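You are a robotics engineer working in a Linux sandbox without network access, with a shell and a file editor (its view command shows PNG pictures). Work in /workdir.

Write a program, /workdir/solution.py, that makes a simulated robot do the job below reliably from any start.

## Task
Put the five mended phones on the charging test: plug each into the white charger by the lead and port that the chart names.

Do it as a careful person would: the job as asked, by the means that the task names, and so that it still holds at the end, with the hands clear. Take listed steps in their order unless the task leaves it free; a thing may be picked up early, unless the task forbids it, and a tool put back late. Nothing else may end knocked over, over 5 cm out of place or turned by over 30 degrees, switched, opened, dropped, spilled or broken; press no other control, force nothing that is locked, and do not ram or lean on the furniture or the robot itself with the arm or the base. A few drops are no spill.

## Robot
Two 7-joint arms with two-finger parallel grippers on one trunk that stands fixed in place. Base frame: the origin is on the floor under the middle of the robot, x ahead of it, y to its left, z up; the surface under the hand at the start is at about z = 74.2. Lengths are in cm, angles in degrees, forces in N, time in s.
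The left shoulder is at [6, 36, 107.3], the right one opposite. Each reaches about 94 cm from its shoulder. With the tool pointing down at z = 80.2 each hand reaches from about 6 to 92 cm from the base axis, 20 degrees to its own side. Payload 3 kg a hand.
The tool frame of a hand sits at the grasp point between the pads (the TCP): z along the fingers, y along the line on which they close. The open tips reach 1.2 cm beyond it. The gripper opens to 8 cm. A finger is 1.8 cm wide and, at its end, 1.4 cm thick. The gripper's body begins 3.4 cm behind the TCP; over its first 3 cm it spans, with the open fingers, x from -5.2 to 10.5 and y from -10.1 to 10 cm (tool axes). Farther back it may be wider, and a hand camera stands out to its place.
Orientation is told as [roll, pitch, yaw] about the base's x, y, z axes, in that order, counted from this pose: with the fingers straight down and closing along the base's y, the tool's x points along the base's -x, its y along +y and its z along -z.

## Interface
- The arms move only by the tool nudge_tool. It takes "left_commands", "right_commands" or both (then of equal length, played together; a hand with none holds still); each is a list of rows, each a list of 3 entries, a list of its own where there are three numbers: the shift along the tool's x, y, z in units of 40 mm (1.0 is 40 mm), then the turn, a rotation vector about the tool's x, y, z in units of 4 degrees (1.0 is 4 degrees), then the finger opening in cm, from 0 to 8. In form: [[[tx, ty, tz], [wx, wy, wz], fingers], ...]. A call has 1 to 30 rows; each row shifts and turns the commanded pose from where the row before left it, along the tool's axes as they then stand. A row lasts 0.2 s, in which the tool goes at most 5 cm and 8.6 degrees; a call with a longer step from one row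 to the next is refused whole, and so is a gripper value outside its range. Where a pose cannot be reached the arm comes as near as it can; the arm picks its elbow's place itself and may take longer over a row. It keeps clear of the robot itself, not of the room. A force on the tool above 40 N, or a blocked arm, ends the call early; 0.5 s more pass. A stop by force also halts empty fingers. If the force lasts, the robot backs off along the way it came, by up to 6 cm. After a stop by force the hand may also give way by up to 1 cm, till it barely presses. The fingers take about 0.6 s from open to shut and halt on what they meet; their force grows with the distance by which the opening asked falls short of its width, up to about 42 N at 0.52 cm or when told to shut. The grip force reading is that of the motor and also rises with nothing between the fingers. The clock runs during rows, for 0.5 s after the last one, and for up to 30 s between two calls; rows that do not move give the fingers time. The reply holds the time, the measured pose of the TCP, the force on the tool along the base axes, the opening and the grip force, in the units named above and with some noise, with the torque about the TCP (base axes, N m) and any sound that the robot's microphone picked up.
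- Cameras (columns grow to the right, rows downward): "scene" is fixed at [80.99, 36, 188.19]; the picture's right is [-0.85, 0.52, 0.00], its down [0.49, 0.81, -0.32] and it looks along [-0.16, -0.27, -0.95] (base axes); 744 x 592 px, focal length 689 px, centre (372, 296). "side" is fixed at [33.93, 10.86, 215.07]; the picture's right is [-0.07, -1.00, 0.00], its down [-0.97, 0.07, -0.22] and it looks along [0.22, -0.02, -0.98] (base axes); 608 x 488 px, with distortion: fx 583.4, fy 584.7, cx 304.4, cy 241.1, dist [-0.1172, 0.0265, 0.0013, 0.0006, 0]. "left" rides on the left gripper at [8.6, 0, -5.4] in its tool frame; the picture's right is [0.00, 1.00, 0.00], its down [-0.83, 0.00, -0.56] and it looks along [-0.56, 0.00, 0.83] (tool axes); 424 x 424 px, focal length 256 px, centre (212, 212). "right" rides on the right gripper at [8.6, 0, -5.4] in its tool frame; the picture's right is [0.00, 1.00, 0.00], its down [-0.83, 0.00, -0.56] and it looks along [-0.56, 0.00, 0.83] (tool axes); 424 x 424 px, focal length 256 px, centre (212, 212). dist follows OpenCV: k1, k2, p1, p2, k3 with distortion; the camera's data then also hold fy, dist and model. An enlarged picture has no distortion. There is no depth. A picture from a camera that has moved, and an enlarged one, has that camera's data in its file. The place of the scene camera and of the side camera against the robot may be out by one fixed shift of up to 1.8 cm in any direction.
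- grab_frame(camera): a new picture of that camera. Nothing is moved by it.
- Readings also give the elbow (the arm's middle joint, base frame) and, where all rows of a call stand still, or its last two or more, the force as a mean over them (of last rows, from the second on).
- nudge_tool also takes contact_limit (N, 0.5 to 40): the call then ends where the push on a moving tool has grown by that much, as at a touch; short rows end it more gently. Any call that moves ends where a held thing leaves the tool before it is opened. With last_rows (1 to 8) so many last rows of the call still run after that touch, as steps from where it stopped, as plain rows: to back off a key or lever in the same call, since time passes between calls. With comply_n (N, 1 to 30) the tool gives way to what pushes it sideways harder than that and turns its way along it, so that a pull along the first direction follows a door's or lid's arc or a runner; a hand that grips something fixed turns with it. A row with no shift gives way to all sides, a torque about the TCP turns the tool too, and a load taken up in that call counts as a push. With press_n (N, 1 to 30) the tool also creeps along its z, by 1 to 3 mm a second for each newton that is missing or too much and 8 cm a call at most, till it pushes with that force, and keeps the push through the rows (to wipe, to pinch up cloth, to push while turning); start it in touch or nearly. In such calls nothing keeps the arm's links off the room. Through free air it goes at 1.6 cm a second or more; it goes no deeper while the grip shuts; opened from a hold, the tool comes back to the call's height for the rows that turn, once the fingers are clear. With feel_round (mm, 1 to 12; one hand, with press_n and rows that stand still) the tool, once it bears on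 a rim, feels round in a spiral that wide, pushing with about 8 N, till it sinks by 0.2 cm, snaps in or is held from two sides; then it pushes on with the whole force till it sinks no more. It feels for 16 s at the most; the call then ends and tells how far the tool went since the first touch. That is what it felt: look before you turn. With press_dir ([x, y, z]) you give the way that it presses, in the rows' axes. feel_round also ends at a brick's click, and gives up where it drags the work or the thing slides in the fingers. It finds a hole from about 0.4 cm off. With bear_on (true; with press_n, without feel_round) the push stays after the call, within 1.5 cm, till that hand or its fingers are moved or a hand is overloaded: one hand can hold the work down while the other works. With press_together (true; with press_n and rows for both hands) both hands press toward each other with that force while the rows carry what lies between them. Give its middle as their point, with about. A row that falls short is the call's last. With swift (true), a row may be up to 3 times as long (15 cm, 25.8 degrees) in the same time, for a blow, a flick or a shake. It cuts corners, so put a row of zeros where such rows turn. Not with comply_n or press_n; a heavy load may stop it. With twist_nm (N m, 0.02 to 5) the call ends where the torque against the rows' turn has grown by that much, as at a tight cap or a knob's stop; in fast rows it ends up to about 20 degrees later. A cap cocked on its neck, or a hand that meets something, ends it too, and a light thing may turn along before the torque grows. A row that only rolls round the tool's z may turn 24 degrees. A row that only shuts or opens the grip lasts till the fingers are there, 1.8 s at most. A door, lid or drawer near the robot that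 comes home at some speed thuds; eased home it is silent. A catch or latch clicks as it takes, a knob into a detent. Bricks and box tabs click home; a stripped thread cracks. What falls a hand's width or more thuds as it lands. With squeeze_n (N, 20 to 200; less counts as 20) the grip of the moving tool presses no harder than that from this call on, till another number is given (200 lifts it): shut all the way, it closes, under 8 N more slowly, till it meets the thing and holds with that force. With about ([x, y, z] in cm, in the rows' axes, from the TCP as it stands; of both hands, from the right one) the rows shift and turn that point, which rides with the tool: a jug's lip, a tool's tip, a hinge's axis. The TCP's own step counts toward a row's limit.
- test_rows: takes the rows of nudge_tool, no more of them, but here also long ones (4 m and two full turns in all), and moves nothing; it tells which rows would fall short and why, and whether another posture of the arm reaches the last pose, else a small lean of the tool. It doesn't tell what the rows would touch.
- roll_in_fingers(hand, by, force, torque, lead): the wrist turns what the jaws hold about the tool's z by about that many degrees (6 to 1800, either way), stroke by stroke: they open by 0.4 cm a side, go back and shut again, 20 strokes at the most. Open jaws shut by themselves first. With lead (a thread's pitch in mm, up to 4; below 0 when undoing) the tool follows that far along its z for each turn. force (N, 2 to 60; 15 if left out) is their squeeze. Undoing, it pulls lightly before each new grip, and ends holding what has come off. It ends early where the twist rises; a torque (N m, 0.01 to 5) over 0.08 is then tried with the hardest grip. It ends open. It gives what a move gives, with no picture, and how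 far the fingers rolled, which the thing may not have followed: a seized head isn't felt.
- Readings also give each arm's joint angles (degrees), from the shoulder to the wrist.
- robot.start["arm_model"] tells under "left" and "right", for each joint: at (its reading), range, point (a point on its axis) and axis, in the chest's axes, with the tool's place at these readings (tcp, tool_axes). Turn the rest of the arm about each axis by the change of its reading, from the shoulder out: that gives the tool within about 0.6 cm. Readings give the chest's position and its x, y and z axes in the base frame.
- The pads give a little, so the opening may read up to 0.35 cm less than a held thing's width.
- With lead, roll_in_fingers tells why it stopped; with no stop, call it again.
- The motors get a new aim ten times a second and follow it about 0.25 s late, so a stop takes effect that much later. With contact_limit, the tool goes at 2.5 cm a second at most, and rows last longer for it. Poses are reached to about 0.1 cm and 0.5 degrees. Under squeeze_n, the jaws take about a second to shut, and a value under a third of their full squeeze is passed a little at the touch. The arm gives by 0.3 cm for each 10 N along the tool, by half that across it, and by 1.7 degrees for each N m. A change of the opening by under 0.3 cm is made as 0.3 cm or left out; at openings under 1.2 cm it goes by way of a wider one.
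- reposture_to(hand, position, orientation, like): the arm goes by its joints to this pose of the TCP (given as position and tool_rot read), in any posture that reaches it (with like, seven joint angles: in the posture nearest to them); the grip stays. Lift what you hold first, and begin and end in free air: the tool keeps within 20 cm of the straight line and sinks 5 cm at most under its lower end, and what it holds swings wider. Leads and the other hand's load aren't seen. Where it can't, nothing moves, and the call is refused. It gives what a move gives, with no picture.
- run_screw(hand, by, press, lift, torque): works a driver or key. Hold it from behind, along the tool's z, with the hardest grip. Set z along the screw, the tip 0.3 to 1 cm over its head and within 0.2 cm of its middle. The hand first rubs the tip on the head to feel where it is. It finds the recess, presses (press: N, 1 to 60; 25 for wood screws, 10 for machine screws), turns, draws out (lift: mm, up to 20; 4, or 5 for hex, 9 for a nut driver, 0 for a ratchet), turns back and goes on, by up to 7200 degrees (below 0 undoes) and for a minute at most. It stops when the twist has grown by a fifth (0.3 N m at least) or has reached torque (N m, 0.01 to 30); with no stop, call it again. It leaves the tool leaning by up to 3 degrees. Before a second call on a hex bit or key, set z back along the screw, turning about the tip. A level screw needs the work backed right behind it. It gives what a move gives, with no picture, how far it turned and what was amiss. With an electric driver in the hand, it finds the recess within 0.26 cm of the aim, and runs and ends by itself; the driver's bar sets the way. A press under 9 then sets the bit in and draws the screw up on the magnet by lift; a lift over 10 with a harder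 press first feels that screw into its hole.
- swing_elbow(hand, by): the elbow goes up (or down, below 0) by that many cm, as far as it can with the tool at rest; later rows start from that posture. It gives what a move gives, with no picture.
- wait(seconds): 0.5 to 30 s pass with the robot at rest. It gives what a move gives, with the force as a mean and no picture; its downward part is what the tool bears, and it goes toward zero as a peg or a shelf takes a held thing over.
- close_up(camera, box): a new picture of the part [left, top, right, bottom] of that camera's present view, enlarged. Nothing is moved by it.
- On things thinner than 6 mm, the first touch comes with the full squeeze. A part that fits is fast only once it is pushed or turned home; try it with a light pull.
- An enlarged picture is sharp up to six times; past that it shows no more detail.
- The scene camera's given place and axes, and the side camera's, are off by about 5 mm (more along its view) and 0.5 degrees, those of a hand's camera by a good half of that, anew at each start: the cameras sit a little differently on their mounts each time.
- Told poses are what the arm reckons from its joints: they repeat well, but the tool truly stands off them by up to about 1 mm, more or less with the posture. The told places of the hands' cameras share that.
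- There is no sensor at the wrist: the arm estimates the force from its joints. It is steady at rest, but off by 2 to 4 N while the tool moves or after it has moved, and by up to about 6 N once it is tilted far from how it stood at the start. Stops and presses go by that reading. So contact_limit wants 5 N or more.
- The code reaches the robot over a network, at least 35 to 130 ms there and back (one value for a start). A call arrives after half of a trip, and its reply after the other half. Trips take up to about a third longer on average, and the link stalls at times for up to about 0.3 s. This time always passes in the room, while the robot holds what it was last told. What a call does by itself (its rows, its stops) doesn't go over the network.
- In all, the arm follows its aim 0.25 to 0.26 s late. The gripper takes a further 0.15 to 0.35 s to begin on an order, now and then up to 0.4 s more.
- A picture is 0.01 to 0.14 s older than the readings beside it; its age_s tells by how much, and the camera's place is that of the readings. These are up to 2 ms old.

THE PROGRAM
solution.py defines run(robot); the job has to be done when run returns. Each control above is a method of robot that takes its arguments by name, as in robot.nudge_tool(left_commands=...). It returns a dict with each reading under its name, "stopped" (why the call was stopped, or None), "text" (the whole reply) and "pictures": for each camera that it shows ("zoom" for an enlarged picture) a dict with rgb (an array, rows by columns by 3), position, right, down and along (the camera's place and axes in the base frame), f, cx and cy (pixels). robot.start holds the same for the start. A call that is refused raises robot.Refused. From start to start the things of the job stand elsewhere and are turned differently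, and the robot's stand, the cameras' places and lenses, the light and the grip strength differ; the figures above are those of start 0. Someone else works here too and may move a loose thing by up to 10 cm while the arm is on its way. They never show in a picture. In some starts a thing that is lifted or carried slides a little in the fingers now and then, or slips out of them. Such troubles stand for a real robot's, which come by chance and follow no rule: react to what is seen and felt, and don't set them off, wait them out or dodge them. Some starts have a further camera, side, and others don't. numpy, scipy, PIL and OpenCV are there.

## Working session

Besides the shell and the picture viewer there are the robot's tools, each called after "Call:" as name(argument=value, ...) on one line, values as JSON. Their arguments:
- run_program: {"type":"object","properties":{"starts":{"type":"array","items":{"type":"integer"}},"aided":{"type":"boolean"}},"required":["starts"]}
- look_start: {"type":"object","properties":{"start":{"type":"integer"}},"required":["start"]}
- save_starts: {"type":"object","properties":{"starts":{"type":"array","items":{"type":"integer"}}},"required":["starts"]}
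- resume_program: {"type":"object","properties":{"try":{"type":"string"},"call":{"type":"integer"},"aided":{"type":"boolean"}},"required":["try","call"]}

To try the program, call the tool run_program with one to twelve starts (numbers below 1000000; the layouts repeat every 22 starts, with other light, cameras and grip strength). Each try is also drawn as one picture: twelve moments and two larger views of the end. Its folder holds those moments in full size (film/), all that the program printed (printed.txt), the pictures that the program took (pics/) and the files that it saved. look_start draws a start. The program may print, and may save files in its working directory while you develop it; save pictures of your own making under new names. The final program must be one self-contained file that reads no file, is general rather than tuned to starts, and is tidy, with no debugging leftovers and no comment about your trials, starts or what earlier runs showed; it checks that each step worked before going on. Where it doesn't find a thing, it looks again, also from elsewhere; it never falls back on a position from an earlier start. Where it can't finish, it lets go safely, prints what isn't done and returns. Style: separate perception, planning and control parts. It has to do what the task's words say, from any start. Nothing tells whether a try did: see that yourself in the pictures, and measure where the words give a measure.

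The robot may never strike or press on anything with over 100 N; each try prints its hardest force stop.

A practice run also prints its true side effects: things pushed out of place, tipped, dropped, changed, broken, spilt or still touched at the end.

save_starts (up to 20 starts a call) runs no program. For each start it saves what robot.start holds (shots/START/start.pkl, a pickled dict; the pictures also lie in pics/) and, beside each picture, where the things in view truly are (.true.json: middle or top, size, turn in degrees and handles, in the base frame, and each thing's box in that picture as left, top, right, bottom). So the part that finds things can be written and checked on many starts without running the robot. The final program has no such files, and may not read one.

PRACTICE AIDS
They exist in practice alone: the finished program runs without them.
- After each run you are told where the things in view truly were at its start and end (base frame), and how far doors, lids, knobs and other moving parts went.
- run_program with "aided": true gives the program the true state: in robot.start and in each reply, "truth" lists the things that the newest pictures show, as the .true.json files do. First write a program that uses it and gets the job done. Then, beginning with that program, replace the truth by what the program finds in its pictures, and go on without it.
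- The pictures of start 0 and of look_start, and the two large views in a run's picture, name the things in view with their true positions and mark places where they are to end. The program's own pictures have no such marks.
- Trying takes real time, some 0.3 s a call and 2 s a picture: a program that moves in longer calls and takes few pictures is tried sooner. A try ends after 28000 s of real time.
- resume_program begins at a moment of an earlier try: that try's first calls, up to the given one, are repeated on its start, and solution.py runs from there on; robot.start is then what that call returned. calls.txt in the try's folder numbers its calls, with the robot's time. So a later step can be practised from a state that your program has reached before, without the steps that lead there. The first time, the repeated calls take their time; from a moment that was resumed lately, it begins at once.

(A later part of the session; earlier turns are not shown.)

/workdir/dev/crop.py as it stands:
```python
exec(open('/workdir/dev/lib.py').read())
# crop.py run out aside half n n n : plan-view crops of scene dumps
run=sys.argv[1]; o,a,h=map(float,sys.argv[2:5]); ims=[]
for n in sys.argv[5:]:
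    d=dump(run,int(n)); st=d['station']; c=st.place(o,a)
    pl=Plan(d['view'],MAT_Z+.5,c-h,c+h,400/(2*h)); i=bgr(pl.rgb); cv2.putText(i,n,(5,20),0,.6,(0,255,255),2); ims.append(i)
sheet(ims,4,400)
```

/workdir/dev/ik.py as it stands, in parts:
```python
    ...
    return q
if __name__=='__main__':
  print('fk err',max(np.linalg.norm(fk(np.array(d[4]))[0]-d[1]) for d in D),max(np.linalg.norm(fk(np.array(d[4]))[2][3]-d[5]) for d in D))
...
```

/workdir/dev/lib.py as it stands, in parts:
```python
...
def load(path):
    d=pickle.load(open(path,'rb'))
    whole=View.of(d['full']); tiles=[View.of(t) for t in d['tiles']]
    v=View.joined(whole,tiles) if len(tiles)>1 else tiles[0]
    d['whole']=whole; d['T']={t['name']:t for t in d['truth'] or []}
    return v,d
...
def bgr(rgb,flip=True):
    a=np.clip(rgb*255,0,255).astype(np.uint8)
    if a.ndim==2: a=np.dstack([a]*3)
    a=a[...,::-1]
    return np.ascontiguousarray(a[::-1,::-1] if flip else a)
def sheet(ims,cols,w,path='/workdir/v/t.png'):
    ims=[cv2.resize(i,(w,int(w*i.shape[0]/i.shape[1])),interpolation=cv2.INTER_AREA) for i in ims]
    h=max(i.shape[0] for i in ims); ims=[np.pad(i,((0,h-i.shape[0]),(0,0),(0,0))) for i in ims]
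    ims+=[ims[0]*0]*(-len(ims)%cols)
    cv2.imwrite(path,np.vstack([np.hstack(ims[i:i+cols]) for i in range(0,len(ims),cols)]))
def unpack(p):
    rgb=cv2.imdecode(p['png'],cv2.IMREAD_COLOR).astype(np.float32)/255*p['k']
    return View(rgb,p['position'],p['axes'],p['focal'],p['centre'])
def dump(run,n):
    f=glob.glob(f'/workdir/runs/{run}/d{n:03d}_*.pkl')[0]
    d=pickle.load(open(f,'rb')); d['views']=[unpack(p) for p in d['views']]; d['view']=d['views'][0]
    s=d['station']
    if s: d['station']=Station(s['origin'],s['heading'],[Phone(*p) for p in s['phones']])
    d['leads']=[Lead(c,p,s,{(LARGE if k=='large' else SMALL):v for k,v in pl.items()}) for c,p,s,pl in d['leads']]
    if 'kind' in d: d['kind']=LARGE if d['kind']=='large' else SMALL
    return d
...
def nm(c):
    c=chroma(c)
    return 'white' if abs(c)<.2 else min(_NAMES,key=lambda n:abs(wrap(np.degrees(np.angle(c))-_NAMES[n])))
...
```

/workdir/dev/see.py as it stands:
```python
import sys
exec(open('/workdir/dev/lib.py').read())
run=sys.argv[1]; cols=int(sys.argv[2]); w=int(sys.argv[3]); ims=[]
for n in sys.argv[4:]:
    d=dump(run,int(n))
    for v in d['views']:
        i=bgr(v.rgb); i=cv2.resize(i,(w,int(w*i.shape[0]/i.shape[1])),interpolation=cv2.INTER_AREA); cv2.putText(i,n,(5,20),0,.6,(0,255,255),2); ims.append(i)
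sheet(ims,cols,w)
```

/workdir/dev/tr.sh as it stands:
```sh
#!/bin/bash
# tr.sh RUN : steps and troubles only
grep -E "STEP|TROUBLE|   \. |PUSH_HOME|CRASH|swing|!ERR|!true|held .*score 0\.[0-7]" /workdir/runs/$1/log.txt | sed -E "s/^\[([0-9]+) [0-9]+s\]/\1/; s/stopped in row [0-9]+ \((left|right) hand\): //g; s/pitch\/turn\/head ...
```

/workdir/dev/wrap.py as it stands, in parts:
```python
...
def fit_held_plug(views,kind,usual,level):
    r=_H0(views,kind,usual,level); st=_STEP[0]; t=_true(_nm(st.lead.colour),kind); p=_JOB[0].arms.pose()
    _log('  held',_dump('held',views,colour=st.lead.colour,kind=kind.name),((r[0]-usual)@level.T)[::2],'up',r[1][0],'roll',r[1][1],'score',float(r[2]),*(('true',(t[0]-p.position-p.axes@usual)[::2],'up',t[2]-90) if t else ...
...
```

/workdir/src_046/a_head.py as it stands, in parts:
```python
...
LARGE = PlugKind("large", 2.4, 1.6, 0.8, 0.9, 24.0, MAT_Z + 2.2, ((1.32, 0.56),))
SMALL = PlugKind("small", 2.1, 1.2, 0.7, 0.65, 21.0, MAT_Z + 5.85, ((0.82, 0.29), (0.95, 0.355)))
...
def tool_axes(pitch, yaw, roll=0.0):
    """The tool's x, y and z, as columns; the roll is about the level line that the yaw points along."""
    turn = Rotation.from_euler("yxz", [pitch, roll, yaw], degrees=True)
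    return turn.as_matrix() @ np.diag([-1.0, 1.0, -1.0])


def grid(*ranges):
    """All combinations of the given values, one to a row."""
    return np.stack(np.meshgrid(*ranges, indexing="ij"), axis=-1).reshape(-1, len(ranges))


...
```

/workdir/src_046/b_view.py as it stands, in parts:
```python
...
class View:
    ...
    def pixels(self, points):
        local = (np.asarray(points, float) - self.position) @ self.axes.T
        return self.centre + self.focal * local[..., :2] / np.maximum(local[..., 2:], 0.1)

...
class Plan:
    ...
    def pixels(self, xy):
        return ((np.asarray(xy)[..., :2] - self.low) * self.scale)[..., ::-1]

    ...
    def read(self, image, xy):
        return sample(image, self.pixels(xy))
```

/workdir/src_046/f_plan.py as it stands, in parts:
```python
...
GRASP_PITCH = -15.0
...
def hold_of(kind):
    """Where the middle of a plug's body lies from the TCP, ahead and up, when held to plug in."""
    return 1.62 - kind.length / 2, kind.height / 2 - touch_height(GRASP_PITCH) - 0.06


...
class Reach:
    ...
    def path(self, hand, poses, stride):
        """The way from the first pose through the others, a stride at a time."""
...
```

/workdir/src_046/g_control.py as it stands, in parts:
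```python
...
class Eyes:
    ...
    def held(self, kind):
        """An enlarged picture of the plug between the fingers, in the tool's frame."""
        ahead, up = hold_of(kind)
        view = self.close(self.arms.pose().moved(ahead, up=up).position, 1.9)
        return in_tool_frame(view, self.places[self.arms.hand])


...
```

```bash
cd /workdir && export OMP_NUM_THREADS=1 && python dev/see.py 046_start87 4 400 65 93 67 95 66 94 && cat src/b_view.py | sed -n 1,100p
```

```text
# ======================================================================== perception

def sample(image, pixels):
    """The image's values at (column, row) pairs."""
    flat = np.asarray(pixels, np.float32).reshape(-1, 2)
    padded = np.pad(flat, ((0, -len(flat) % 512), (0, 0))).reshape(-1, 512, 2)
    values = cv2.remap(image, padded, None, cv2.INTER_LINEAR, borderMode=cv2.BORDER_REPLICATE)
    values = values.reshape((-1,) + image.shape[2:])[:len(flat)]
    return values.reshape(np.shape(pixels)[:-1] + image.shape[2:])


def blur(image, sigma):
    return cv2.GaussianBlur(image, (0, 0), sigma)


def disc(diameter):
    size = int(round(diameter)) | 1
    return cv2.getStructuringElement(cv2.MORPH_ELLIPSE, (size, size))


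def stroke(length, heading):
    half = int(length / 2)
    mask = np.zeros((2 * half + 1,) * 2, np.uint8)
    mask[tuple(half + np.round(np.outer(heading_vector(heading), span(half, 1))).astype(int))] = 1
    return mask


def blobs(mask, least):
    """The (column, row) pairs of each connected part with at least that many pixels."""
    count, labels, stats, _ = cv2.connectedComponentsWithStats(mask.astype(np.uint8))
    found = []
    for label in range(1, count):
        left, top, width, height, area = stats[label]
        if area >= least:
            rows, columns = np.nonzero(labels[top:top + height, left:left + width] == label)
            found.append(np.column_stack([columns + left, rows + top]))
    return found


def chroma(rgb):
    """Colour as a complex number: its angle is the hue and its size the saturation."""
    red, green, blue = np.moveaxis(np.asarray(rgb), -1, 0)
    return (red - (green + blue) / 2 + 0.866j * (green - blue)) / (np.max(rgb, axis=-1) + 0.06)


def log_grey(rgb):
    return np.log(np.mean(rgb, axis=-1) + 0.04).astype(np.float32)


def white_of(rgb):
    """The colour cast of a picture, from its bright and nearly grey parts."""
    pixels = rgb[::3, ::3].reshape(-1, 3)
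    pixels = pixels[(np.abs(chroma(pixels)) < 0.3) & (pixels.max(axis=1) < 0.98)]
    pixels = pixels[pixels.sum(axis=1) >= np.percentile(pixels.sum(axis=1), 80)]
    return np.median(pixels / pixels.mean(axis=1, keepdims=True), axis=0)


@dataclass
class View:
    """A picture with its camera; the rows of axes are right, down and along."""
    rgb: np.ndarray
    position: np.ndarray
    axes: np.ndarray
    focal: float
    centre: np.ndarray

    @classmethod
    def of(cls, picture):
        return cls(np.asarray(picture["rgb"], np.float32) / 255,
                   np.array(picture["position"], float),
                   np.array([picture[key] for key in ("right", "down", "along")], float),
                   float(picture["f"]), np.array([picture["cx"], picture["cy"]]) - 0.5)

    @classmethod
    def joined(cls, whole, tiles):
        """One sharp view from enlarged parts, each brought to the exposure of the whole."""
        zoom = tiles[0].focal / whole.focal
        size = np.round(np.array(whole.rgb.shape[1::-1]) * zoom).astype(int)
        rgb = cv2.resize(whole.rgb, tuple(size), interpolation=cv2.INTER_CUBIC)
        centre = (whole.centre + 0.5) * zoom - 0.5
        for tile in tiles:
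            left, top = np.maximum(np.round(centre - tile.centre).astype(int), 0)
            part = rgb[top:top + tile.rgb.shape[0], left:left + tile.rgb.shape[1]]
            fine = tile.rgb[:part.shape[0], :part.shape[1]]
            ratio = (part[::4, ::4] + 0.01) / (fine[::4, ::4] + 0.01)
            part[:] = fine * np.median(ratio.reshape(-1, 3), axis=0)
        return cls(np.clip(rgb, 0, None), whole.position, whole.axes, tiles[0].focal, centre)

    @cached_property
    def smooth(self):
        return blur(self.rgb, 0.9)

    @cached_property
    def colour(self):
        return chroma(self.smooth).astype(np.complex64)

    def pixels(self, points):
        local = (np.asarray(points, float) - self.position) @ self.axes.T
        return self.centre + self.focal * local[..., :2] / np.maximum(local[..., 2:], 0.1)
```

View /workdir/v/t.png

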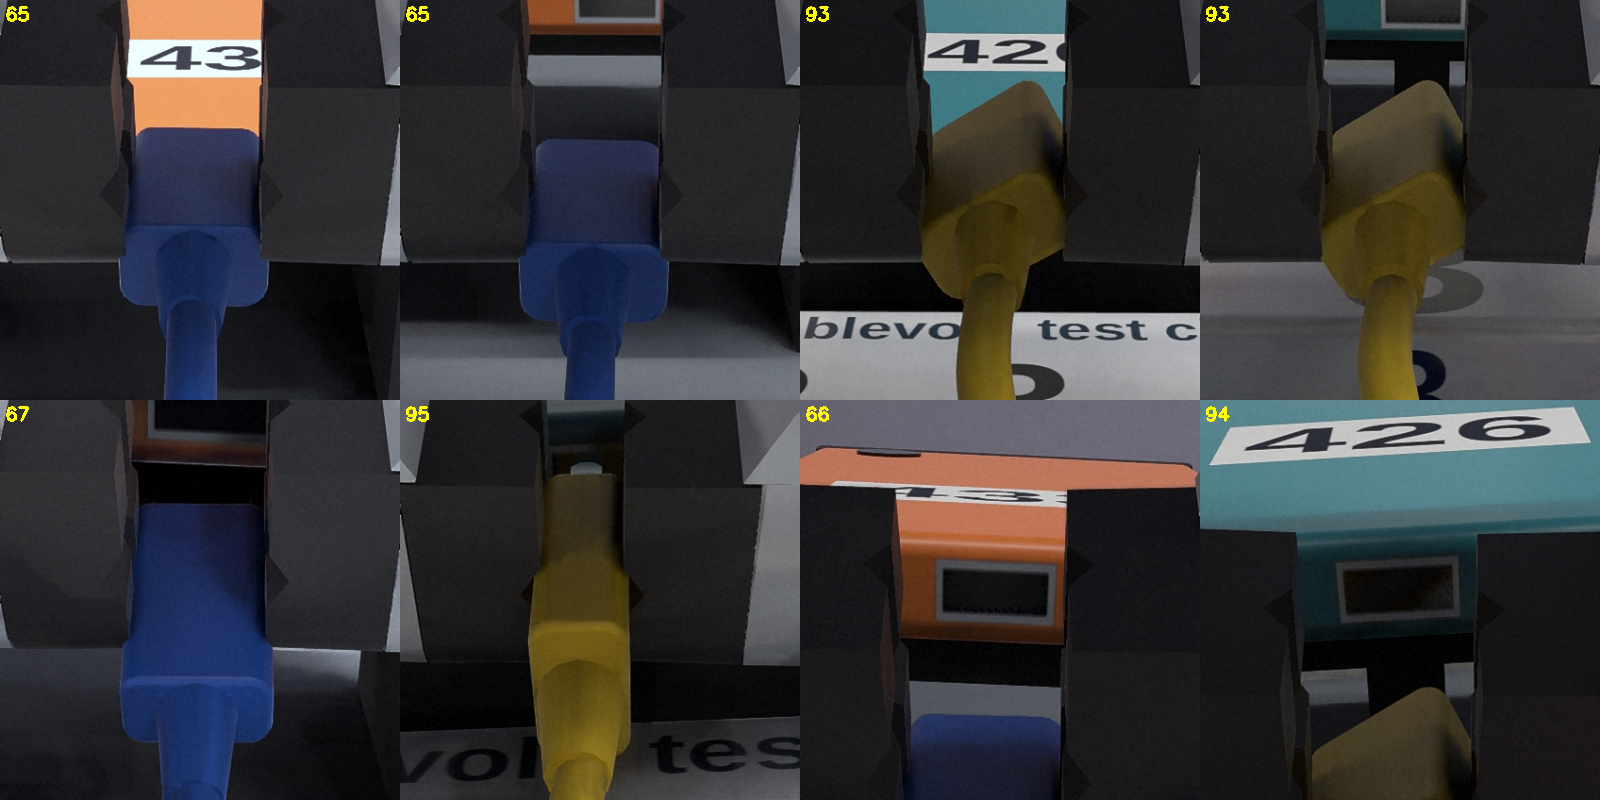

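```bash
cd /workdir && cat dev/t14.py | head -40; nproc; ls runs/*/d*_held.pkl | wc -l; ls runs/*/d*_held.pkl | cut -d/ -f2 | cut -c1-3 | uniq -c | tr '\n' ' '; sed -n '/^def in_tool_frame/,/^def /p;/^def find_camera_place/,/^def /p' src/c_station.py src/b_view.py; grep -n "CAMERA_" src/b_view.py src/c_station.py | head
```

```text
exec(open('/workdir/dev/lib.py').read())
# posture check: t14.py GLOB
start=pickle.load(open(sorted(glob.glob('/workdir/shots/*/start.pkl'))[0],'rb')); reach=Reach(start); N=0; T=[]
for run,n in scenes(sys.argv[1]):
    sc,d=scene_of(run,n); station,leads=d['station'],d['leads']; reach.wall=station.place(0.0,LEFT_WALL)[1]
    kind=LARGE if any(LARGE not in l.plugged for l in leads) else SMALL
    step=Planner(reach).choose(sc,station,leads,kind,d['hand'])
    if not step: print(run,n,'none'); continue
    h=step.hand; hovers=[replace(step.grasp.moved(2,up=10),pitch=0.0),step.grasp.moved(up=10)]
    hover=next((p for p in hovers if reach.margin(h,p)>1),hovers[-1]); poses=[hover.at(CLEAR_Z),hover,*step.course(station)]
    t=time.time(); now=np.array(d['state'][h+'_joint angles']); q=reach.best_posture(h,now,poses); T.append(time.time()-t); tr=reach.trail(h,q,poses); N+=1
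    room=reach.wall_room(h,tr)[0]; sl=reach.arms[h].slack(tr).min(); r2=reach.wall_room(h,np.linspace(now,q[None],12))[0]; el=reach.arms[h].elbows(tr)[:,0]
    if min(room,r2)<2 or sl<6 or abs(el[:,1]).min()<12: print(run[-2:],n,h,nm(step.lead.colour),step.grasp.position.round(),round(wrap(step.grasp.yaw)),q.round(),'room %.1f swing %.1f slack %.0f inner %.0f'%(room,r2,sl,abs(el[:,1]).min()))
print(N,np.mean(T))
2
516
     17 018      30 019      42 020      79 024       3 031       3 036      89 037     125 041       1 045     127 046 def in_tool_frame(view, camera_place):
    """The view of a hand's camera, with places counted in that hand's tool frame."""
    return View(view.rgb, camera_place, CAMERA_AXES, view.focal, view.centre)


def find_camera_place(view, opening):
def find_camera_place(view, opening):
    """Where a hand's camera truly sits on the tool, from the outline of the black pads."""
    near, far, thickness, top, tip = 0.88, -0.84, 0.934, -0.538, 0.977
    edges = []
    for side in (-1, 1):
        for z in np.linspace(top + 0.2, tip - 0.25, 10):
            edges.append(((near, side * (opening / 2 + thickness), z), (0, side, 0)))
        for y in opening / 2 + np.linspace(0.3, 0.7, 5):
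            edges.append(((near, side * y, tip), (0, 0, 1)))
            edges.append(((far, side * y, top), (0, 0, -1)))
    points, outward = np.array(edges).transpose(1, 0, 2)
    view = in_tool_frame(view, CAMERA_PLACE)
    grey = blur(log_grey(view.rgb), 1.0)

    def contrast(shifts, gap):
        moved = points - (shifts @ CAMERA_AXES)[:, None]
        outside = sample(grey, view.pixels(moved + gap * outward))
        return np.tanh(1.5 * (outside - sample(grey, view.pixels(moved - gap * outward)))).mean(axis=1)

    rough, score = climb(lambda s: contrast(s, 0.06), np.zeros(3), [[(0.8, 0.05), (0.8, 0.05), (1.4, 0.1)]])
    shift, _ = climb(lambda s: contrast(s, 0.02), rough, [[(0.08, 0.01), (0.08, 0.01), (0.2, 0.02)]])
    if score < 0.55:
        raise Trouble("the finger pads do not show clearly")
    return CAMERA_PLACE + shift @ CAMERA_AXES


@dataclass
class Phone:
    """The middle of a phone's front end, and the phone's colour."""
    front: np.ndarray
    colour: np.ndarray


@dataclass
class Station:
    """The rack of phones with the charger before it; its heading points into the ports."""
    origin: np.ndarray
    heading: float
    phones: list

    def local(self, xy):
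        """Base places as (out, aside): how far before the phones, and how far to the left."""
        offset = np.asarray(xy, float)[..., :2] - self.origin
        return np.stack([-offset @ heading_vector(self.heading),
                         offset @ heading_vector(self.heading + 90)], axis=-1)

    def place(self, out, aside):
        return (self.origin - np.multiply.outer(out, heading_vector(self.heading))
                + np.multiply.outer(aside, heading_vector(self.heading + 90)))

    def gaps(self, boxes, points):
        """How far each point keeps beside each box (far, near, right, left, top); below 0 over it."""
        out, aside = np.moveaxis(self.local(points), -1, 0)[..., None]
        far, near, right, left, _ = np.reshape(boxes, (-1, 5)).T
        return np.maximum.reduce([far - out, out - near, right - aside, aside - left])


def evenly_in_line(points, tolerance):
src/c_station.py:1:CAMERA_PLACE = np.array([8.6, 0.0, -5.4])
src/c_station.py:2:CAMERA_AXES = np.array([[0, 1, 0], [-0.8273, 0, -0.5618], [-0.5618, 0, 0.8273]])
src/c_station.py:7:    return View(view.rgb, camera_place, CAMERA_AXES, view.focal, view.centre)
src/c_station.py:21:    view = in_tool_frame(view, CAMERA_PLACE)
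src/c_station.py:25:        moved = points - (shifts @ CAMERA_AXES)[:, None]
src/c_station.py:33:    return CAMERA_PLACE + shift @ CAMERA_AXES
```

```bash
cd /workdir && cat > dev/h0.py <<'E'
# build held set: small cached copies
exec(open('/workdir/dev/lib.py').read())
import re,os
out=pickle.load(open('/workdir/dev/held.pkl','rb')) if os.path.exists('/workdir/dev/held.pkl') else []
have={(o['run'],o['n']) for o in out}
for f in sorted(glob.glob('/workdir/runs/0[34]*/log.txt')):
    run=f.split('/')[-2]
    if int(run[:3])<36: continue
    L=open(f).read().split('\n')
    for i,l in enumerate(L):
        m=re.search(r"held d(\d+) \[(\S+), (\S+)\] up (\S+) roll (\S+) score (\S+)(?: true \[(\S+), (\S+)\] up (\S+))?",l)
        if not m or (run,int(m[1])) in have: continue
        d=pickle.load(open(f'/workdir/runs/{run}/d{m[1]}_held.pkl','rb'))
        seat=next((k for k in L[i+1:i+6] if 'seat' in k or 'TROUBLE' in k),'')
        out.append(dict(run=run,n=int(m[1]),views=d['views'],colour=d['colour'],kind=d['kind'],hand=d['hand'],opening=d['state'][d['hand']+'_opening'],old=[float(x) for x in m.groups()[1:6]],true=m[7] and [float(x) for x in m.groups()[6:]],seat=seat.split('] ',1)[-1][:90]))
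pickle.dump(out,open('/workdir/dev/held.pkl','wb')); print(len(out),sum(len(o['views'])==2 for o in out))
for o in out:
    t=o['true']; bad=t and (abs(o['old'][1]-t[1])>.22 or abs(o['old'][2]-t[2])>7)
    if bad or o['old'][4]<.8 or abs(o['old'][3])>8: print(o['run'],o['n'],len(o['views']),nm(o['colour']),o['kind'][0],o['opening'],o['old'],t,o['seat'][:9],o['seat'].split('pushes')[-1][:30])
E
OMP_NUM_THREADS=1 python dev/h0.py
```

```text
345 339
036_start57 10 2 white s 1.08 [0.35, 0.73, -11.5, 0.0, 0.97] [0.04, 0.15, 0.0]   seat Fa  1.37 1.37
036_start57 14 2 white s 1.15 [0.13, 0.19, -2.0, 24.0, 0.94] [-0.03, 0.24, -1.0] TROUBLE t TROUBLE the plug sits badly in
036_start57 18 2 white s 1.15 [0.09, 0.21, -4.5, 21.0, 0.92] [-0.0, 0.22, -4.0]   seat Tr  1.71 1.15s
037_start67 12 2 white l 1.52 [0.09, 0.08, -1.5, 0.0, 0.77] [0.27, -0.04, 0.0]   seat Tr  1.23s
037_start69 30 2 green l 1.52 [0.07, 0.5, -2.0, 0.0, 0.89] [0.08, 0.08, -11.0]   seat Fa  2.02 2.01 2.01 2.01
037_start69 51 2 green l 1.52 [0.18, 0.52, -14.0, 0.0, 0.85] [0.06, 0.23, -20.0]   seat Fa  1.87 1.85 1.82 1.83 1.87 1.87
037_start77 45 2 blue s 1.08 [0.02, 0.04, 5.0, -5.0, 0.8] [-0.56, 0.08, 21.0]   seat Fa  0.07~ 0.01~
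037_start79 10 2 white l 1.48 [0.01, 0.03, 0.5, 0.0, 0.79] [0.23, -0.07, 0.0]   seat Tr  1.35s
037_start81 28 2 green l 1.54 [-0.15, 0.29, -4.0, -26.0, 0.93] [-0.1, 0.22, -3.0] TROUBLE t TROUBLE the plug sits badly in
041_start72 23 2 green l 1.54 [0.14, 0.23, -2.0, -26.0, 0.96] [0.22, 0.23, 0.0] TROUBLE t TROUBLE the plug sits badly in
041_start77 51 2 blue s 1.09 [0.1, 0.38, -4.5, -3.0, 0.84] [-1.06, -0.18, 31.0]   seat Tr  0.58~ 0.58~
041_start77 55 2 blue s 1.08 [0.11, 0.41, -4.5, -3.0, 0.8] [-1.02, -0.14, 31.0]   seat Tr  0.62 0.62~
041_start77 67 2 red s 1.09 [-0.11, -0.13, 0.0, 0.0, 0.72] [-1.08, 0.0, 17.0] TROUBLE t TROUBLE the plug sits badly in
041_start77 78 2 blue s 1.08 [0.2, 0.35, -1.5, -10.0, 0.87] [0.28, 0.15, 0.0]   seat Fa  1.70 1.73 1.72 1.69 1.66
041_start82 11 2 white l 1.51 [-0.03, 0.06, -7.5, -2.0, 0.67] [-0.16, 0.06, -7.0]   seat Tr  1.02s
046_start76 30 2 green l 1.46 [0.19, 0.58, 0.0, 0.0, 0.72] [0.04, 0.37, 0.0]   seat Fa  1.94 1.50 1.94 1.49 1.93 1.49
046_start76 33 2 green l 1.43 [0.3, 0.59, -1.0, 2.0, 0.75] [0.04, 0.29, 0.0] TROUBLE t TROUBLE the plug sits badly in
046_start83 34 2 green l 1.55 [0.08, 0.06, 0.5, 10.0, 0.91] [-0.06, 0.09, 0.0]   seat Tr  1.43
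046_start83 36 1 green l 1.55 [-0.02, 0.09, -0.5, 11.0, 0.94] [0.01, 0.11, 0.0]  
046_start85 28 2 green l 1.54 [-0.07, 0.08, -2.0, -12.0, 0.95] [-0.04, 0.17, 0.0]   seat Tr  1.21s
046_start85 51 2 green s 1.1 [0.02, 0.05, -5.0, 14.0, 0.97] [0.16, -0.05, -5.0]   seat Tr  1.18s
046_start87 51 2 yellow s 1.1 [0.19, 0.6, 3.0, 7.0, 0.85] [0.1, 0.21, 0.0]   seat Fa  1.66 1.50 1.67 1.49 1.65 1.49
046_start87 65 2 blue s 1.08 [0.43, 0.66, -8.5, -2.0, 0.87] [-0.02, -0.25, 1.0]   seat Tr  0.23~
046_start87 67 1 blue s 1.1 [-0.03, -0.06, 2.0, 2.0, 0.9] [-0.5, -0.01, 25.0]  
046_start87 93 2 yellow s 1.12 [0.29, 0.59, -0.5, 3.0, 0.94] [0.02, 0.15, 0.0]   seat Tr  1.69 1.36 1.57 1.47 1.54 1.49
```

```bash
cd /workdir && cat > dev/h1.py <<'E'
# h1.py run:n ... : overlay of held fits
exec(open('/workdir/dev/lib.py').read())
H={(o['run'],o['n']):o for o in pickle.load(open('/workdir/dev/held.pkl','rb'))}
level=tool_axes(GRASP_PITCH,0.0)
def setup(o):
    kind=LARGE if o['kind']=='large' else SMALL; ahead,up=hold_of(kind)
    return kind,[unpack(p) for p in o['views']],np.array([ahead,0,up])@level
def draw(view,kind,middle,pitch,roll,text=''):
    im=bgr(np.clip(view.rgb*1.0,0,1)**.6,False); R=Rotation.from_euler('yx',[pitch,roll],degrees=True).as_matrix()
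    c=grid([-1,1],[-1,1],[-1,1])*(kind.length/2,kind.width/2,kind.height/2); P=view.pixels(middle+c@R@level)
    for i,j in combinations(range(8),2):
        if np.sum(c[i]!=c[j])==1 and (c[i,2]>0 and c[j,2]>0 or c[i,0]<0 and c[j,0]<0): cv2.line(im,tuple(map(int,P[i])),tuple(map(int,P[j])),(255,0,255),1)
    im=np.ascontiguousarray(im[::-1,::-1]); cv2.putText(im,text,(3,20),0,.7,(0,255,255),2); return im
if __name__=='__main__':
    ims=[]
    for a in sys.argv[1:]:
        r,n=a.split(':'); o=H[r[:3]+'_start'+r[4:],int(n)]; kind,views,usual=setup(o)
        m,(p,ro),s=fit_held_plug(views,kind,usual,level)
        ims+=[draw(v,kind,m,p,ro,f'{a} {p:.0f} {ro:.0f} {s:.2f}') for v in views]
    sheet(ims,6,266)
E
OMP_NUM_THREADS=1 python dev/h1.py 036_57:10 036_57:14 037_69:30 037_69:51 041_77:78 046_76:30 046_76:33 046_87:51 046_87:65 046_87:93 041_82:11 037_67:12
```

```text
(no output)
```

View /workdir/v/t.png

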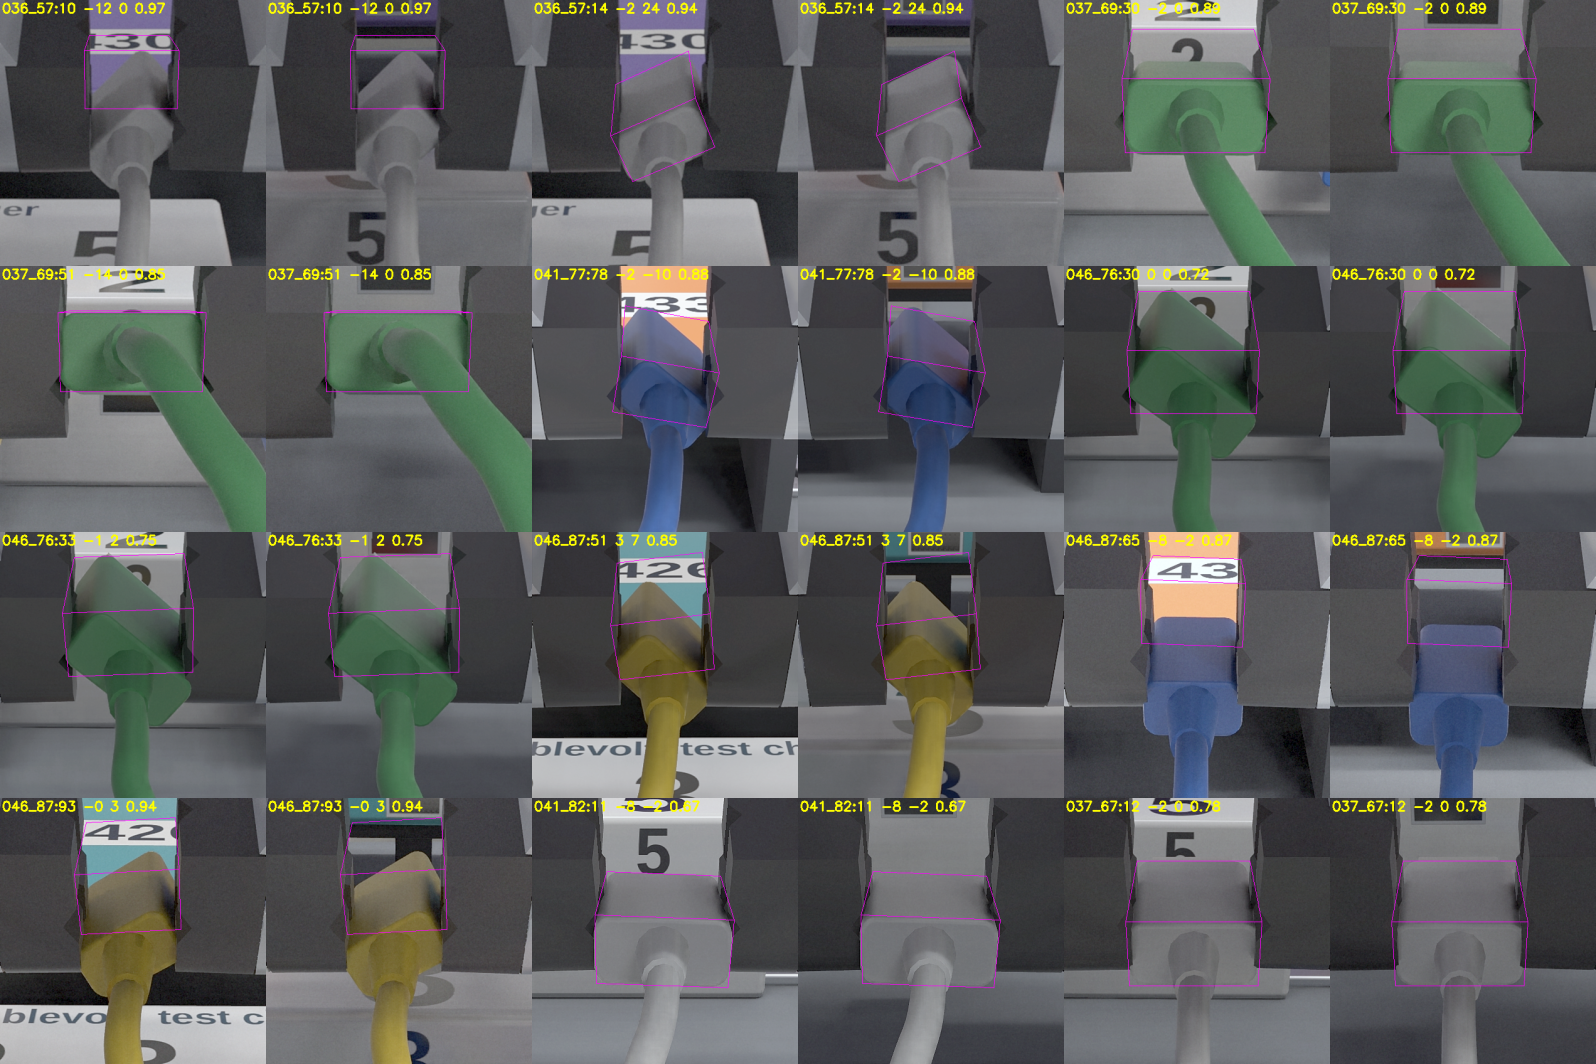

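```bash
cd /workdir && cat > /tmp/a.py <<'E'
exec(open('/workdir/dev/lib.py').read())
import re
ims=[]
for r,n in [('036_start57',10),('037_start81',28),('041_start72',23),('041_start77',78),('046_start76',30),('046_start87',51),('046_start87',93),('046_start85',28),('046_start85',51),('046_start83',34)]:
    L=open(f'/workdir/runs/{r}/log.txt').read().split('\n'); i=next(i for i,l in enumerate(L) if f'held d{n:03d}' in l)
    j=max(k for k in range(i) if ' aim d' in L[k]); a=int(re.search(r'aim d(\d+)',L[j])[1]); print(r,n,L[j].split('] ',1)[1],'|',' '.join(l.split('] ',1)[1] for l in L[j+1:j+3] if 'grip' in l or 'sink' in l))
    d=dump(r,a); im=bgr(d['view'].rgb**.7); h=len(im); im=np.ascontiguousarray(im[h//4:3*h//4,h//4:3*h//4]); im=cv2.resize(im,(320,320)); cv2.putText(im,f'{r[-2:]}:{a}',(3,20),0,.7,(0,255,255),2); ims.append(im)
sheet(ims,5,320)
E
OMP_NUM_THREADS=1 python /tmp/a.py
```

```text
036_start57 10   aim d008 err [0.02, 0.05] -2 z 74.8 tilt 90 |   grip 1.08 37.4
037_start81 28   aim d026 err [0.03, 0.08] 4 z 74.9 tilt 88 |   sink 0.08   grip 1.54 34.4
041_start72 23   aim d021 err [-0.1, 0.09] 1 z 74.8 tilt 90 |   grip 1.54 43.1
041_start77 78   aim d076 err [-0.14, 0.2] 3 z 74.6 tilt 90 |   grip 1.09 31.0
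046_start76 30   aim d028 err [-0.13, -0.07] 1 z 74.9 tilt 90 |   grip 1.46 43.9
046_start87 51   aim d049 err [0.01, 0.05] 2 z 74.6 tilt 89 |   grip 1.1 29.6
046_start87 93   aim d091 err [-0.07, -0.17] -1 z 74.5 tilt 90 |   grip 1.14 29.8
046_start85 28   aim d026 err [0.03, -0.08] -1 z 74.7 tilt 90 |   grip 1.54 37.2
046_start85 51   aim d048 err [0.08, -0.14] -4 z 74.7 tilt 85 |   sink 0.1   grip 1.1 36.9
046_start83 34   aim d032 err [0.03, -0.05] 0 z 74.7 tilt 90 |   grip 1.55 31.4
```

View /workdir/v/t.png

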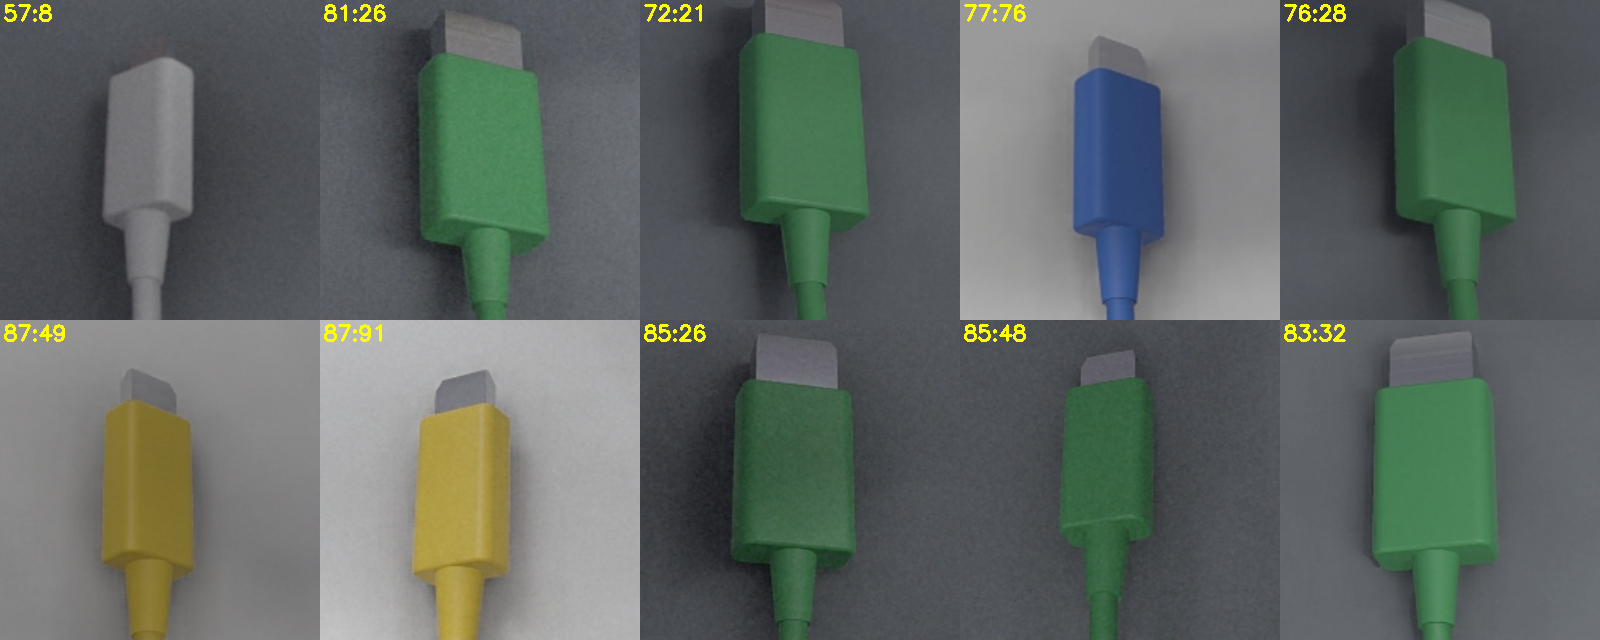

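```bash
cd /workdir && export OMP_NUM_THREADS=1 && awk -F'[][ ]' '$2>=245 && $2<=270' runs/046_start87/log.txt | cut -c1-230 | grep -v SCENE; sed -n 246,268p runs/046_start87/calls.txt | cut -c1-100; python dev/see.py 046_start87 3 530 11 23 24
```

```text
[245 413s] STEP yellow large right cost 50.71 cord 2.0 at [15.54, -11.95] pitch/turn/head -15.0 0.0 89 goal ([20.0, -16.5], 0) way [([28.0, -28.0], 137), ([37.0, -18.0], 72)]
[248 426s]   aim d023
[252 434s]   grip 0.18 29.8
246 424.2 s reposture_to
247 425.6 s nudge_tool
248 425.6 s close_up
249 427.4 s nudge_tool
250 429.1 s nudge_tool
251 431.8 s nudge_tool
252 433.6 s nudge_tool
253 437.7 s nudge_tool
254 448.8 s nudge_tool
255 450.9 s nudge_tool
256 459.5 s nudge_tool
257 461.8 s nudge_tool
258 471.7 s nudge_tool
259 481.6 s nudge_tool
260 484.3 s nudge_tool
261 486.1 s nudge_tool
262 487.8 s nudge_tool
263 488.9 s nudge_tool
264 491.1 s nudge_tool
265 492.9 s nudge_tool
266 495.4 s reposture_to
267 497.9 s nudge_tool
268 498.0 s grab_frame
```

View /workdir/v/t.png

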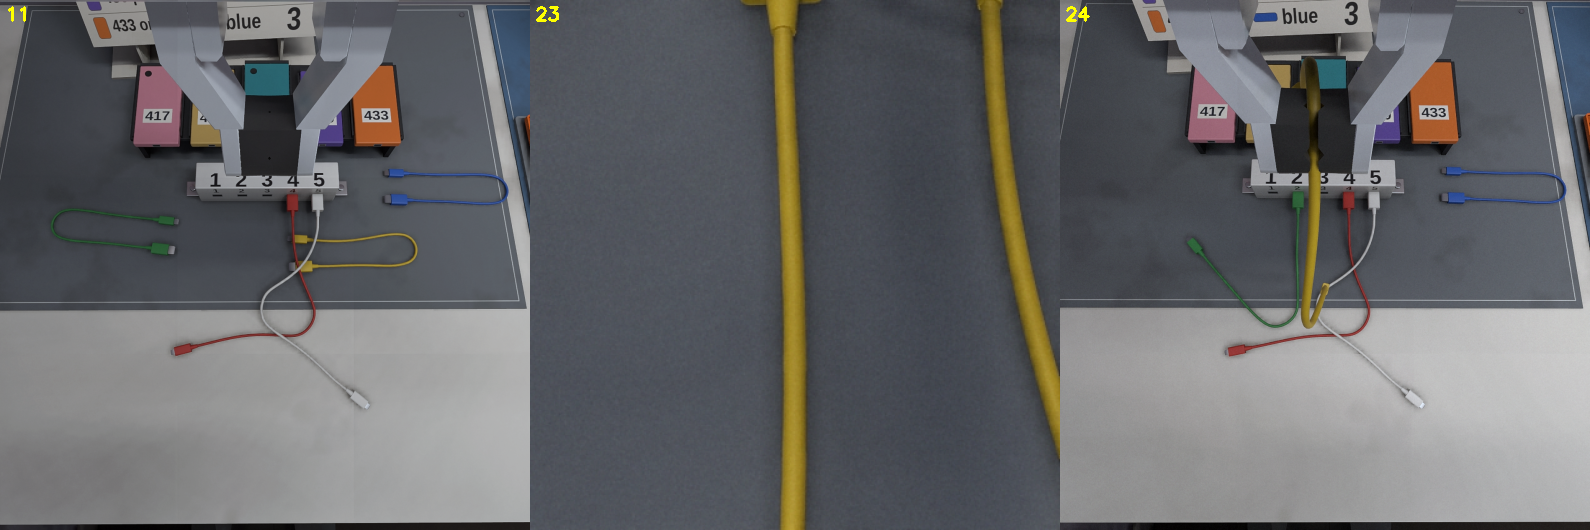

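```bash
cd /workdir && cat > /tmp/a.py <<'E'
import pickle,glob,re
n=0
for f in sorted(glob.glob('/workdir/runs/0[34]*/d*_scene.pkl')):
    d=pickle.load(open(f,'rb')); o=d['state'][d['hand']+'_opening']; n+=1
    hi=[(k[:12],t['centre'][2]) for k,t in d['truth'].items() if 'plug' in k and t['centre'][2]>84 and t['_call']>=d['call']-10]
    if o>0.04 or hi: print(f.split('runs/')[1],o,hi)
print(n)
E
python /tmp/a.py; cat runs/03[7-9]*/log.txt runs/04[0-6]*/log.txt | grep -E "STEP" | grep -v "cord 0.0" | grep -c "cord"; for r in 84 85 76; do echo == $r; W=150 dev/tr.sh 046_start$r | grep -v SCENE; done
```

```text
037_start77/d086_scene.pkl 0.0 [('oval blue pl', 110.6)]
037_start77/d087_scene.pkl 0.0 [('large blue p', 110.7), ('oval blue pl', 136.1)]
037_start77/d088_scene.pkl 0.0 [('oval blue pl', 111.0)]
046_start87/d024_scene.pkl 0.24 [('large yellow', 105.5), ('oval yellow ', 85.8)]
046_start87/d025_scene.pkl 0.0 [('large yellow', 132.7), ('oval yellow ', 111.5)]
046_start87/d026_scene.pkl 0.24 [('large yellow', 104.8), ('oval yellow ', 85.7)]
046_start87/d027_scene.pkl 0.24 [('large yellow', 104.9), ('oval yellow ', 85.9)]
565
74
== 84
42 STEP yLr cost 5.3 at [16.3,-2.9] pth -15 0 62  way [([32,-7],54),([24,4],34)]
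82 STEP rLl cost 18.5 at [28.6,9.7] pth -15 0 -99  way [([29,9],-70),([25,-3],-35)]
124 STEP wLr cost 23.5 at [25.1,-10.8] pth -15 0 79  way [([29,-18],73),([25,-5],33)]
126   swing True right [47,-5,94] 79 [46,4,-9,134,1,42,-43] off 12 strain 0 room 70.3 [] 
166 STEP bLr cost 27.6 at [11.9,-11.8] pth 0 0 117 goal ([15.5,-15],0) way [([28,-28],110),([33,-15],55)]
197 STEP bLr cost 18.0 at [15.2,-15.1] pth -15 0 4  way [([19,-20],108),([23,-7],68)]
237 STEP gLl cost 49.3 cord 5 at [3.8,26.7] pth -15 0 -126 goal ([23,-30],0) 
292 STEP gLr cost 28.0 at [16.4,-31.6] pth -15 0 -33  way [([34,-2],-18),([21,-6],12)]
298 STEP UNKINK ([15.9,15],0,9.1)
319 STEP gLl cost 4.8 at [15.0,15.0] pth -15 0 11  way [([33,2],42),([23,11],7)]
371 STEP bSl cost 0 at [14.5,-24.2] pth -15 0 -71  
407 STEP wSl cost 0 at [26.9,-20.6] pth -15 0 -96  
452 STEP rSr cost 36.4 at [28.8,13.5] pth -15 0 110  
490 STEP gSl cost 42.4 at [31.9,-9.7] pth -15 0 -125  
498 TROUBLE something lies under the fingers
515 STEP gSl cost 57.7 cord 2 at [29.8,-6.4] pth 0 0 -122 goal ([25.8,14.8],-170) 
521 TROUBLE something lies under the fingers
538 STEP gSl cost 63 at [32.1,-9.7] pth -15 0 -125  
544 TROUBLE something lies under the fingers
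561 STEP gSl cost 63.6 cord 6 at [27.8,-2.9] pth 0 0 -115 goal ([21.9,15.5],-170) 
567 TROUBLE something lies under the fingers
584 STEP ySl cost 67.2 at [30.4,-10.4] pth 0 0 -128 goal ([36.6,0.3],-147) 
590 TROUBLE something lies under the fingers
607 STEP gSl cost 69.4 cord 10 at [26.4,0.7] pth 0 0 -105 goal ([17.9,16.2],-170) 
614    . l {cl: 8.0} [44.9,4.5,82.5] [-0.3,0.1,-104.9] F [-1.1,-1.3,1] 0.2 [contact; ]
614 TROUBLE contact; 
634 STEP gSl cost 47.6 cord 2 at [30.0,-6.4] pth -15 0 -121 goal ([25.5,14.8],-170) 
660 STEP gSl cost 6 at [29.7,13.8] pth -15 0 -170  
696 STEP ySl cost 18 at [29.2,-11.0] pth -15 0 -115  
== 85
43 STEP yLr cost 10.4 at [15.2,1.8] pth 0 0 75 goal ([20,1.5],0) way [([38,-12],90),([38,2],45)]
75 STEP yLr cost 6.9 at [20.1,1.2] pth -15 0 1  way [([30,-1],66),([24,11],26)]
115 STEP rLl cost 19.1 at [17.3,14.5] pth -15 0 -100  way [([33,7],-50),([25,-3],-25)]
157 STEP bLr cost 23.0 at [11.8,-18.6] pth -15 0 69  way [([35,-4],36),([24,4],11)]
200 STEP wLr cost 19.9 at [24.3,-13.5] pth -15 0 121  way [([19,-25],111),([24,-12],66)]
240 STEP gLl cost 33.5 cord 3 at [5.9,26.4] pth -15 0 -120 goal ([21,18],0) way [([31,27],-123),([38,16],-58)]
273 STEP gLl cost 18.8 at [16.5,16.6] pth -15 0 -32  way [([19,20],-114),([24,7],-64)]
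323 STEP gSl cost 0 at [21.8,16.7] pth -15 0 75  
331 TROUBLE the fingers do not hold the lead properly: 0.5 cm
335    . l {cl: 8.0} [53.6,14.6,76.2] [0.7,-14.9,75.1] F [-0.4,0.9,0.4] 0.5 [contact; ]
352 STEP gSr cost 24.0 cord 8 at [20.3,6.3] pth -15 0 102 goal ([18.3,15.5],62) 
380 STEP wSr cost 0 at [15.9,-23.1] pth -15 0 -48  
418 STEP gSl cost 3.4 at [14.5,24.9] pth -15 0 64  
426 STEP UNKINK ([12.1,30.4],74,28.9)
446 STEP gSl cost 3 at [11.9,29.0] pth -15 0 79  
484 STEP bSr cost 4.4 at [36,-8.5] pth -15 0 -143  
523 STEP ySl cost 4.4 at [26.2,-6.5] pth -15 0 -105  
563 STEP rSr cost 0.4 at [32.7,10.2] pth -15 0 122  
== 76
43 STEP yLr cost 4.1 at [16.3,11.1] pth -15 0 78  way [([29,2],62),([23,14],17)]
83 STEP rLl cost 20.7 at [12.1,4.0] pth 0 0 -105 goal ([17,-3],0) way [([26,18],-115),([32,6],-75)]
116 STEP rLl cost 2.5 at [17.0,-2.4] pth -15 0 -38  way [([33,1],-49),([24,-9],-14)]
157 STEP wLr cost 25.1 at [15.2,-13.6] pth -15 0 120  way [([28,-18],73),([25,-5],33)]
199 STEP bLr cost 29.0 at [11.0,-17.4] pth 0 0 115 goal ([15.5,-16.5],0) way [([37,-28],73),([33,-15],33)]
231 STEP bLr cost 19.0 at [15.4,-16.6] pth -15 0 4  way [([16,-21],115),([22,-9],75)]
271 STEP gLl cost 33.8 cord 2 at [8.8,22.3] pth -15 0 -87 goal ([20,25.5],0) way [([35,28],-81),([32,14],-16)]
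304 STEP gLl cost 18.8 at [15.9,25.0] pth -15 0 -13  way [([26,21],-84),([24,7],-49)]
324   held d030 [0.1,0.5] up 0 roll 0 score 0.7 true [0.0,0.3] up 0
350   held d033 [0.3,0.5] up -1 roll 2 score 0.7 true [0.0,0.2] up 0
350 TROUBLE the plug sits badly in the fingers
376 STEP gLl cost 24.7 at [18.2,25.4] pth -15 0 -44  way [([26,11],30),([15,18],-20)]
426 STEP bSr cost 0.4 at [14.4,-21.4] pth -15 0 -65  
465 STEP wSl cost 0.4 at [27.0,-20.7] pth -15 0 -98  
503 STEP rSr cost 0.4 at [35.0,4.1] pth -15 0 123  
544 STEP gSl cost 0.4 at [29.3,0.2] pth -15 0 -114  
582 STEP ySl cost 3 at [24.4,0.3] pth -15 0 -100  
```

```bash
cd /workdir && export OMP_NUM_THREADS=1 && grep -E "SCENE" runs/046_start84/log.txt | awk -F'[][ ]' '$2>=319 && $2<=660 {printf "%s:%s ", $2,$6}'; python dev/crop.py 046_start84 22 0 22 28 33 48 58; python dev/t6.py 046_start84:48 >/dev/null;  python dev/crop.py 046_start84 22 0 22 28 33 48 58
```

```text
319:d029 361:d034 407:d044 452:d049 490:d054 515:d056 538:d058 561:d060 584:d062 607:d064 634:d066 660:d068 
```

```bash
cd /workdir && export OMP_NUM_THREADS=1 && python dev/crop.py 046_start84 22 0 22 29 34 54 66
```

```text
(no output)
```

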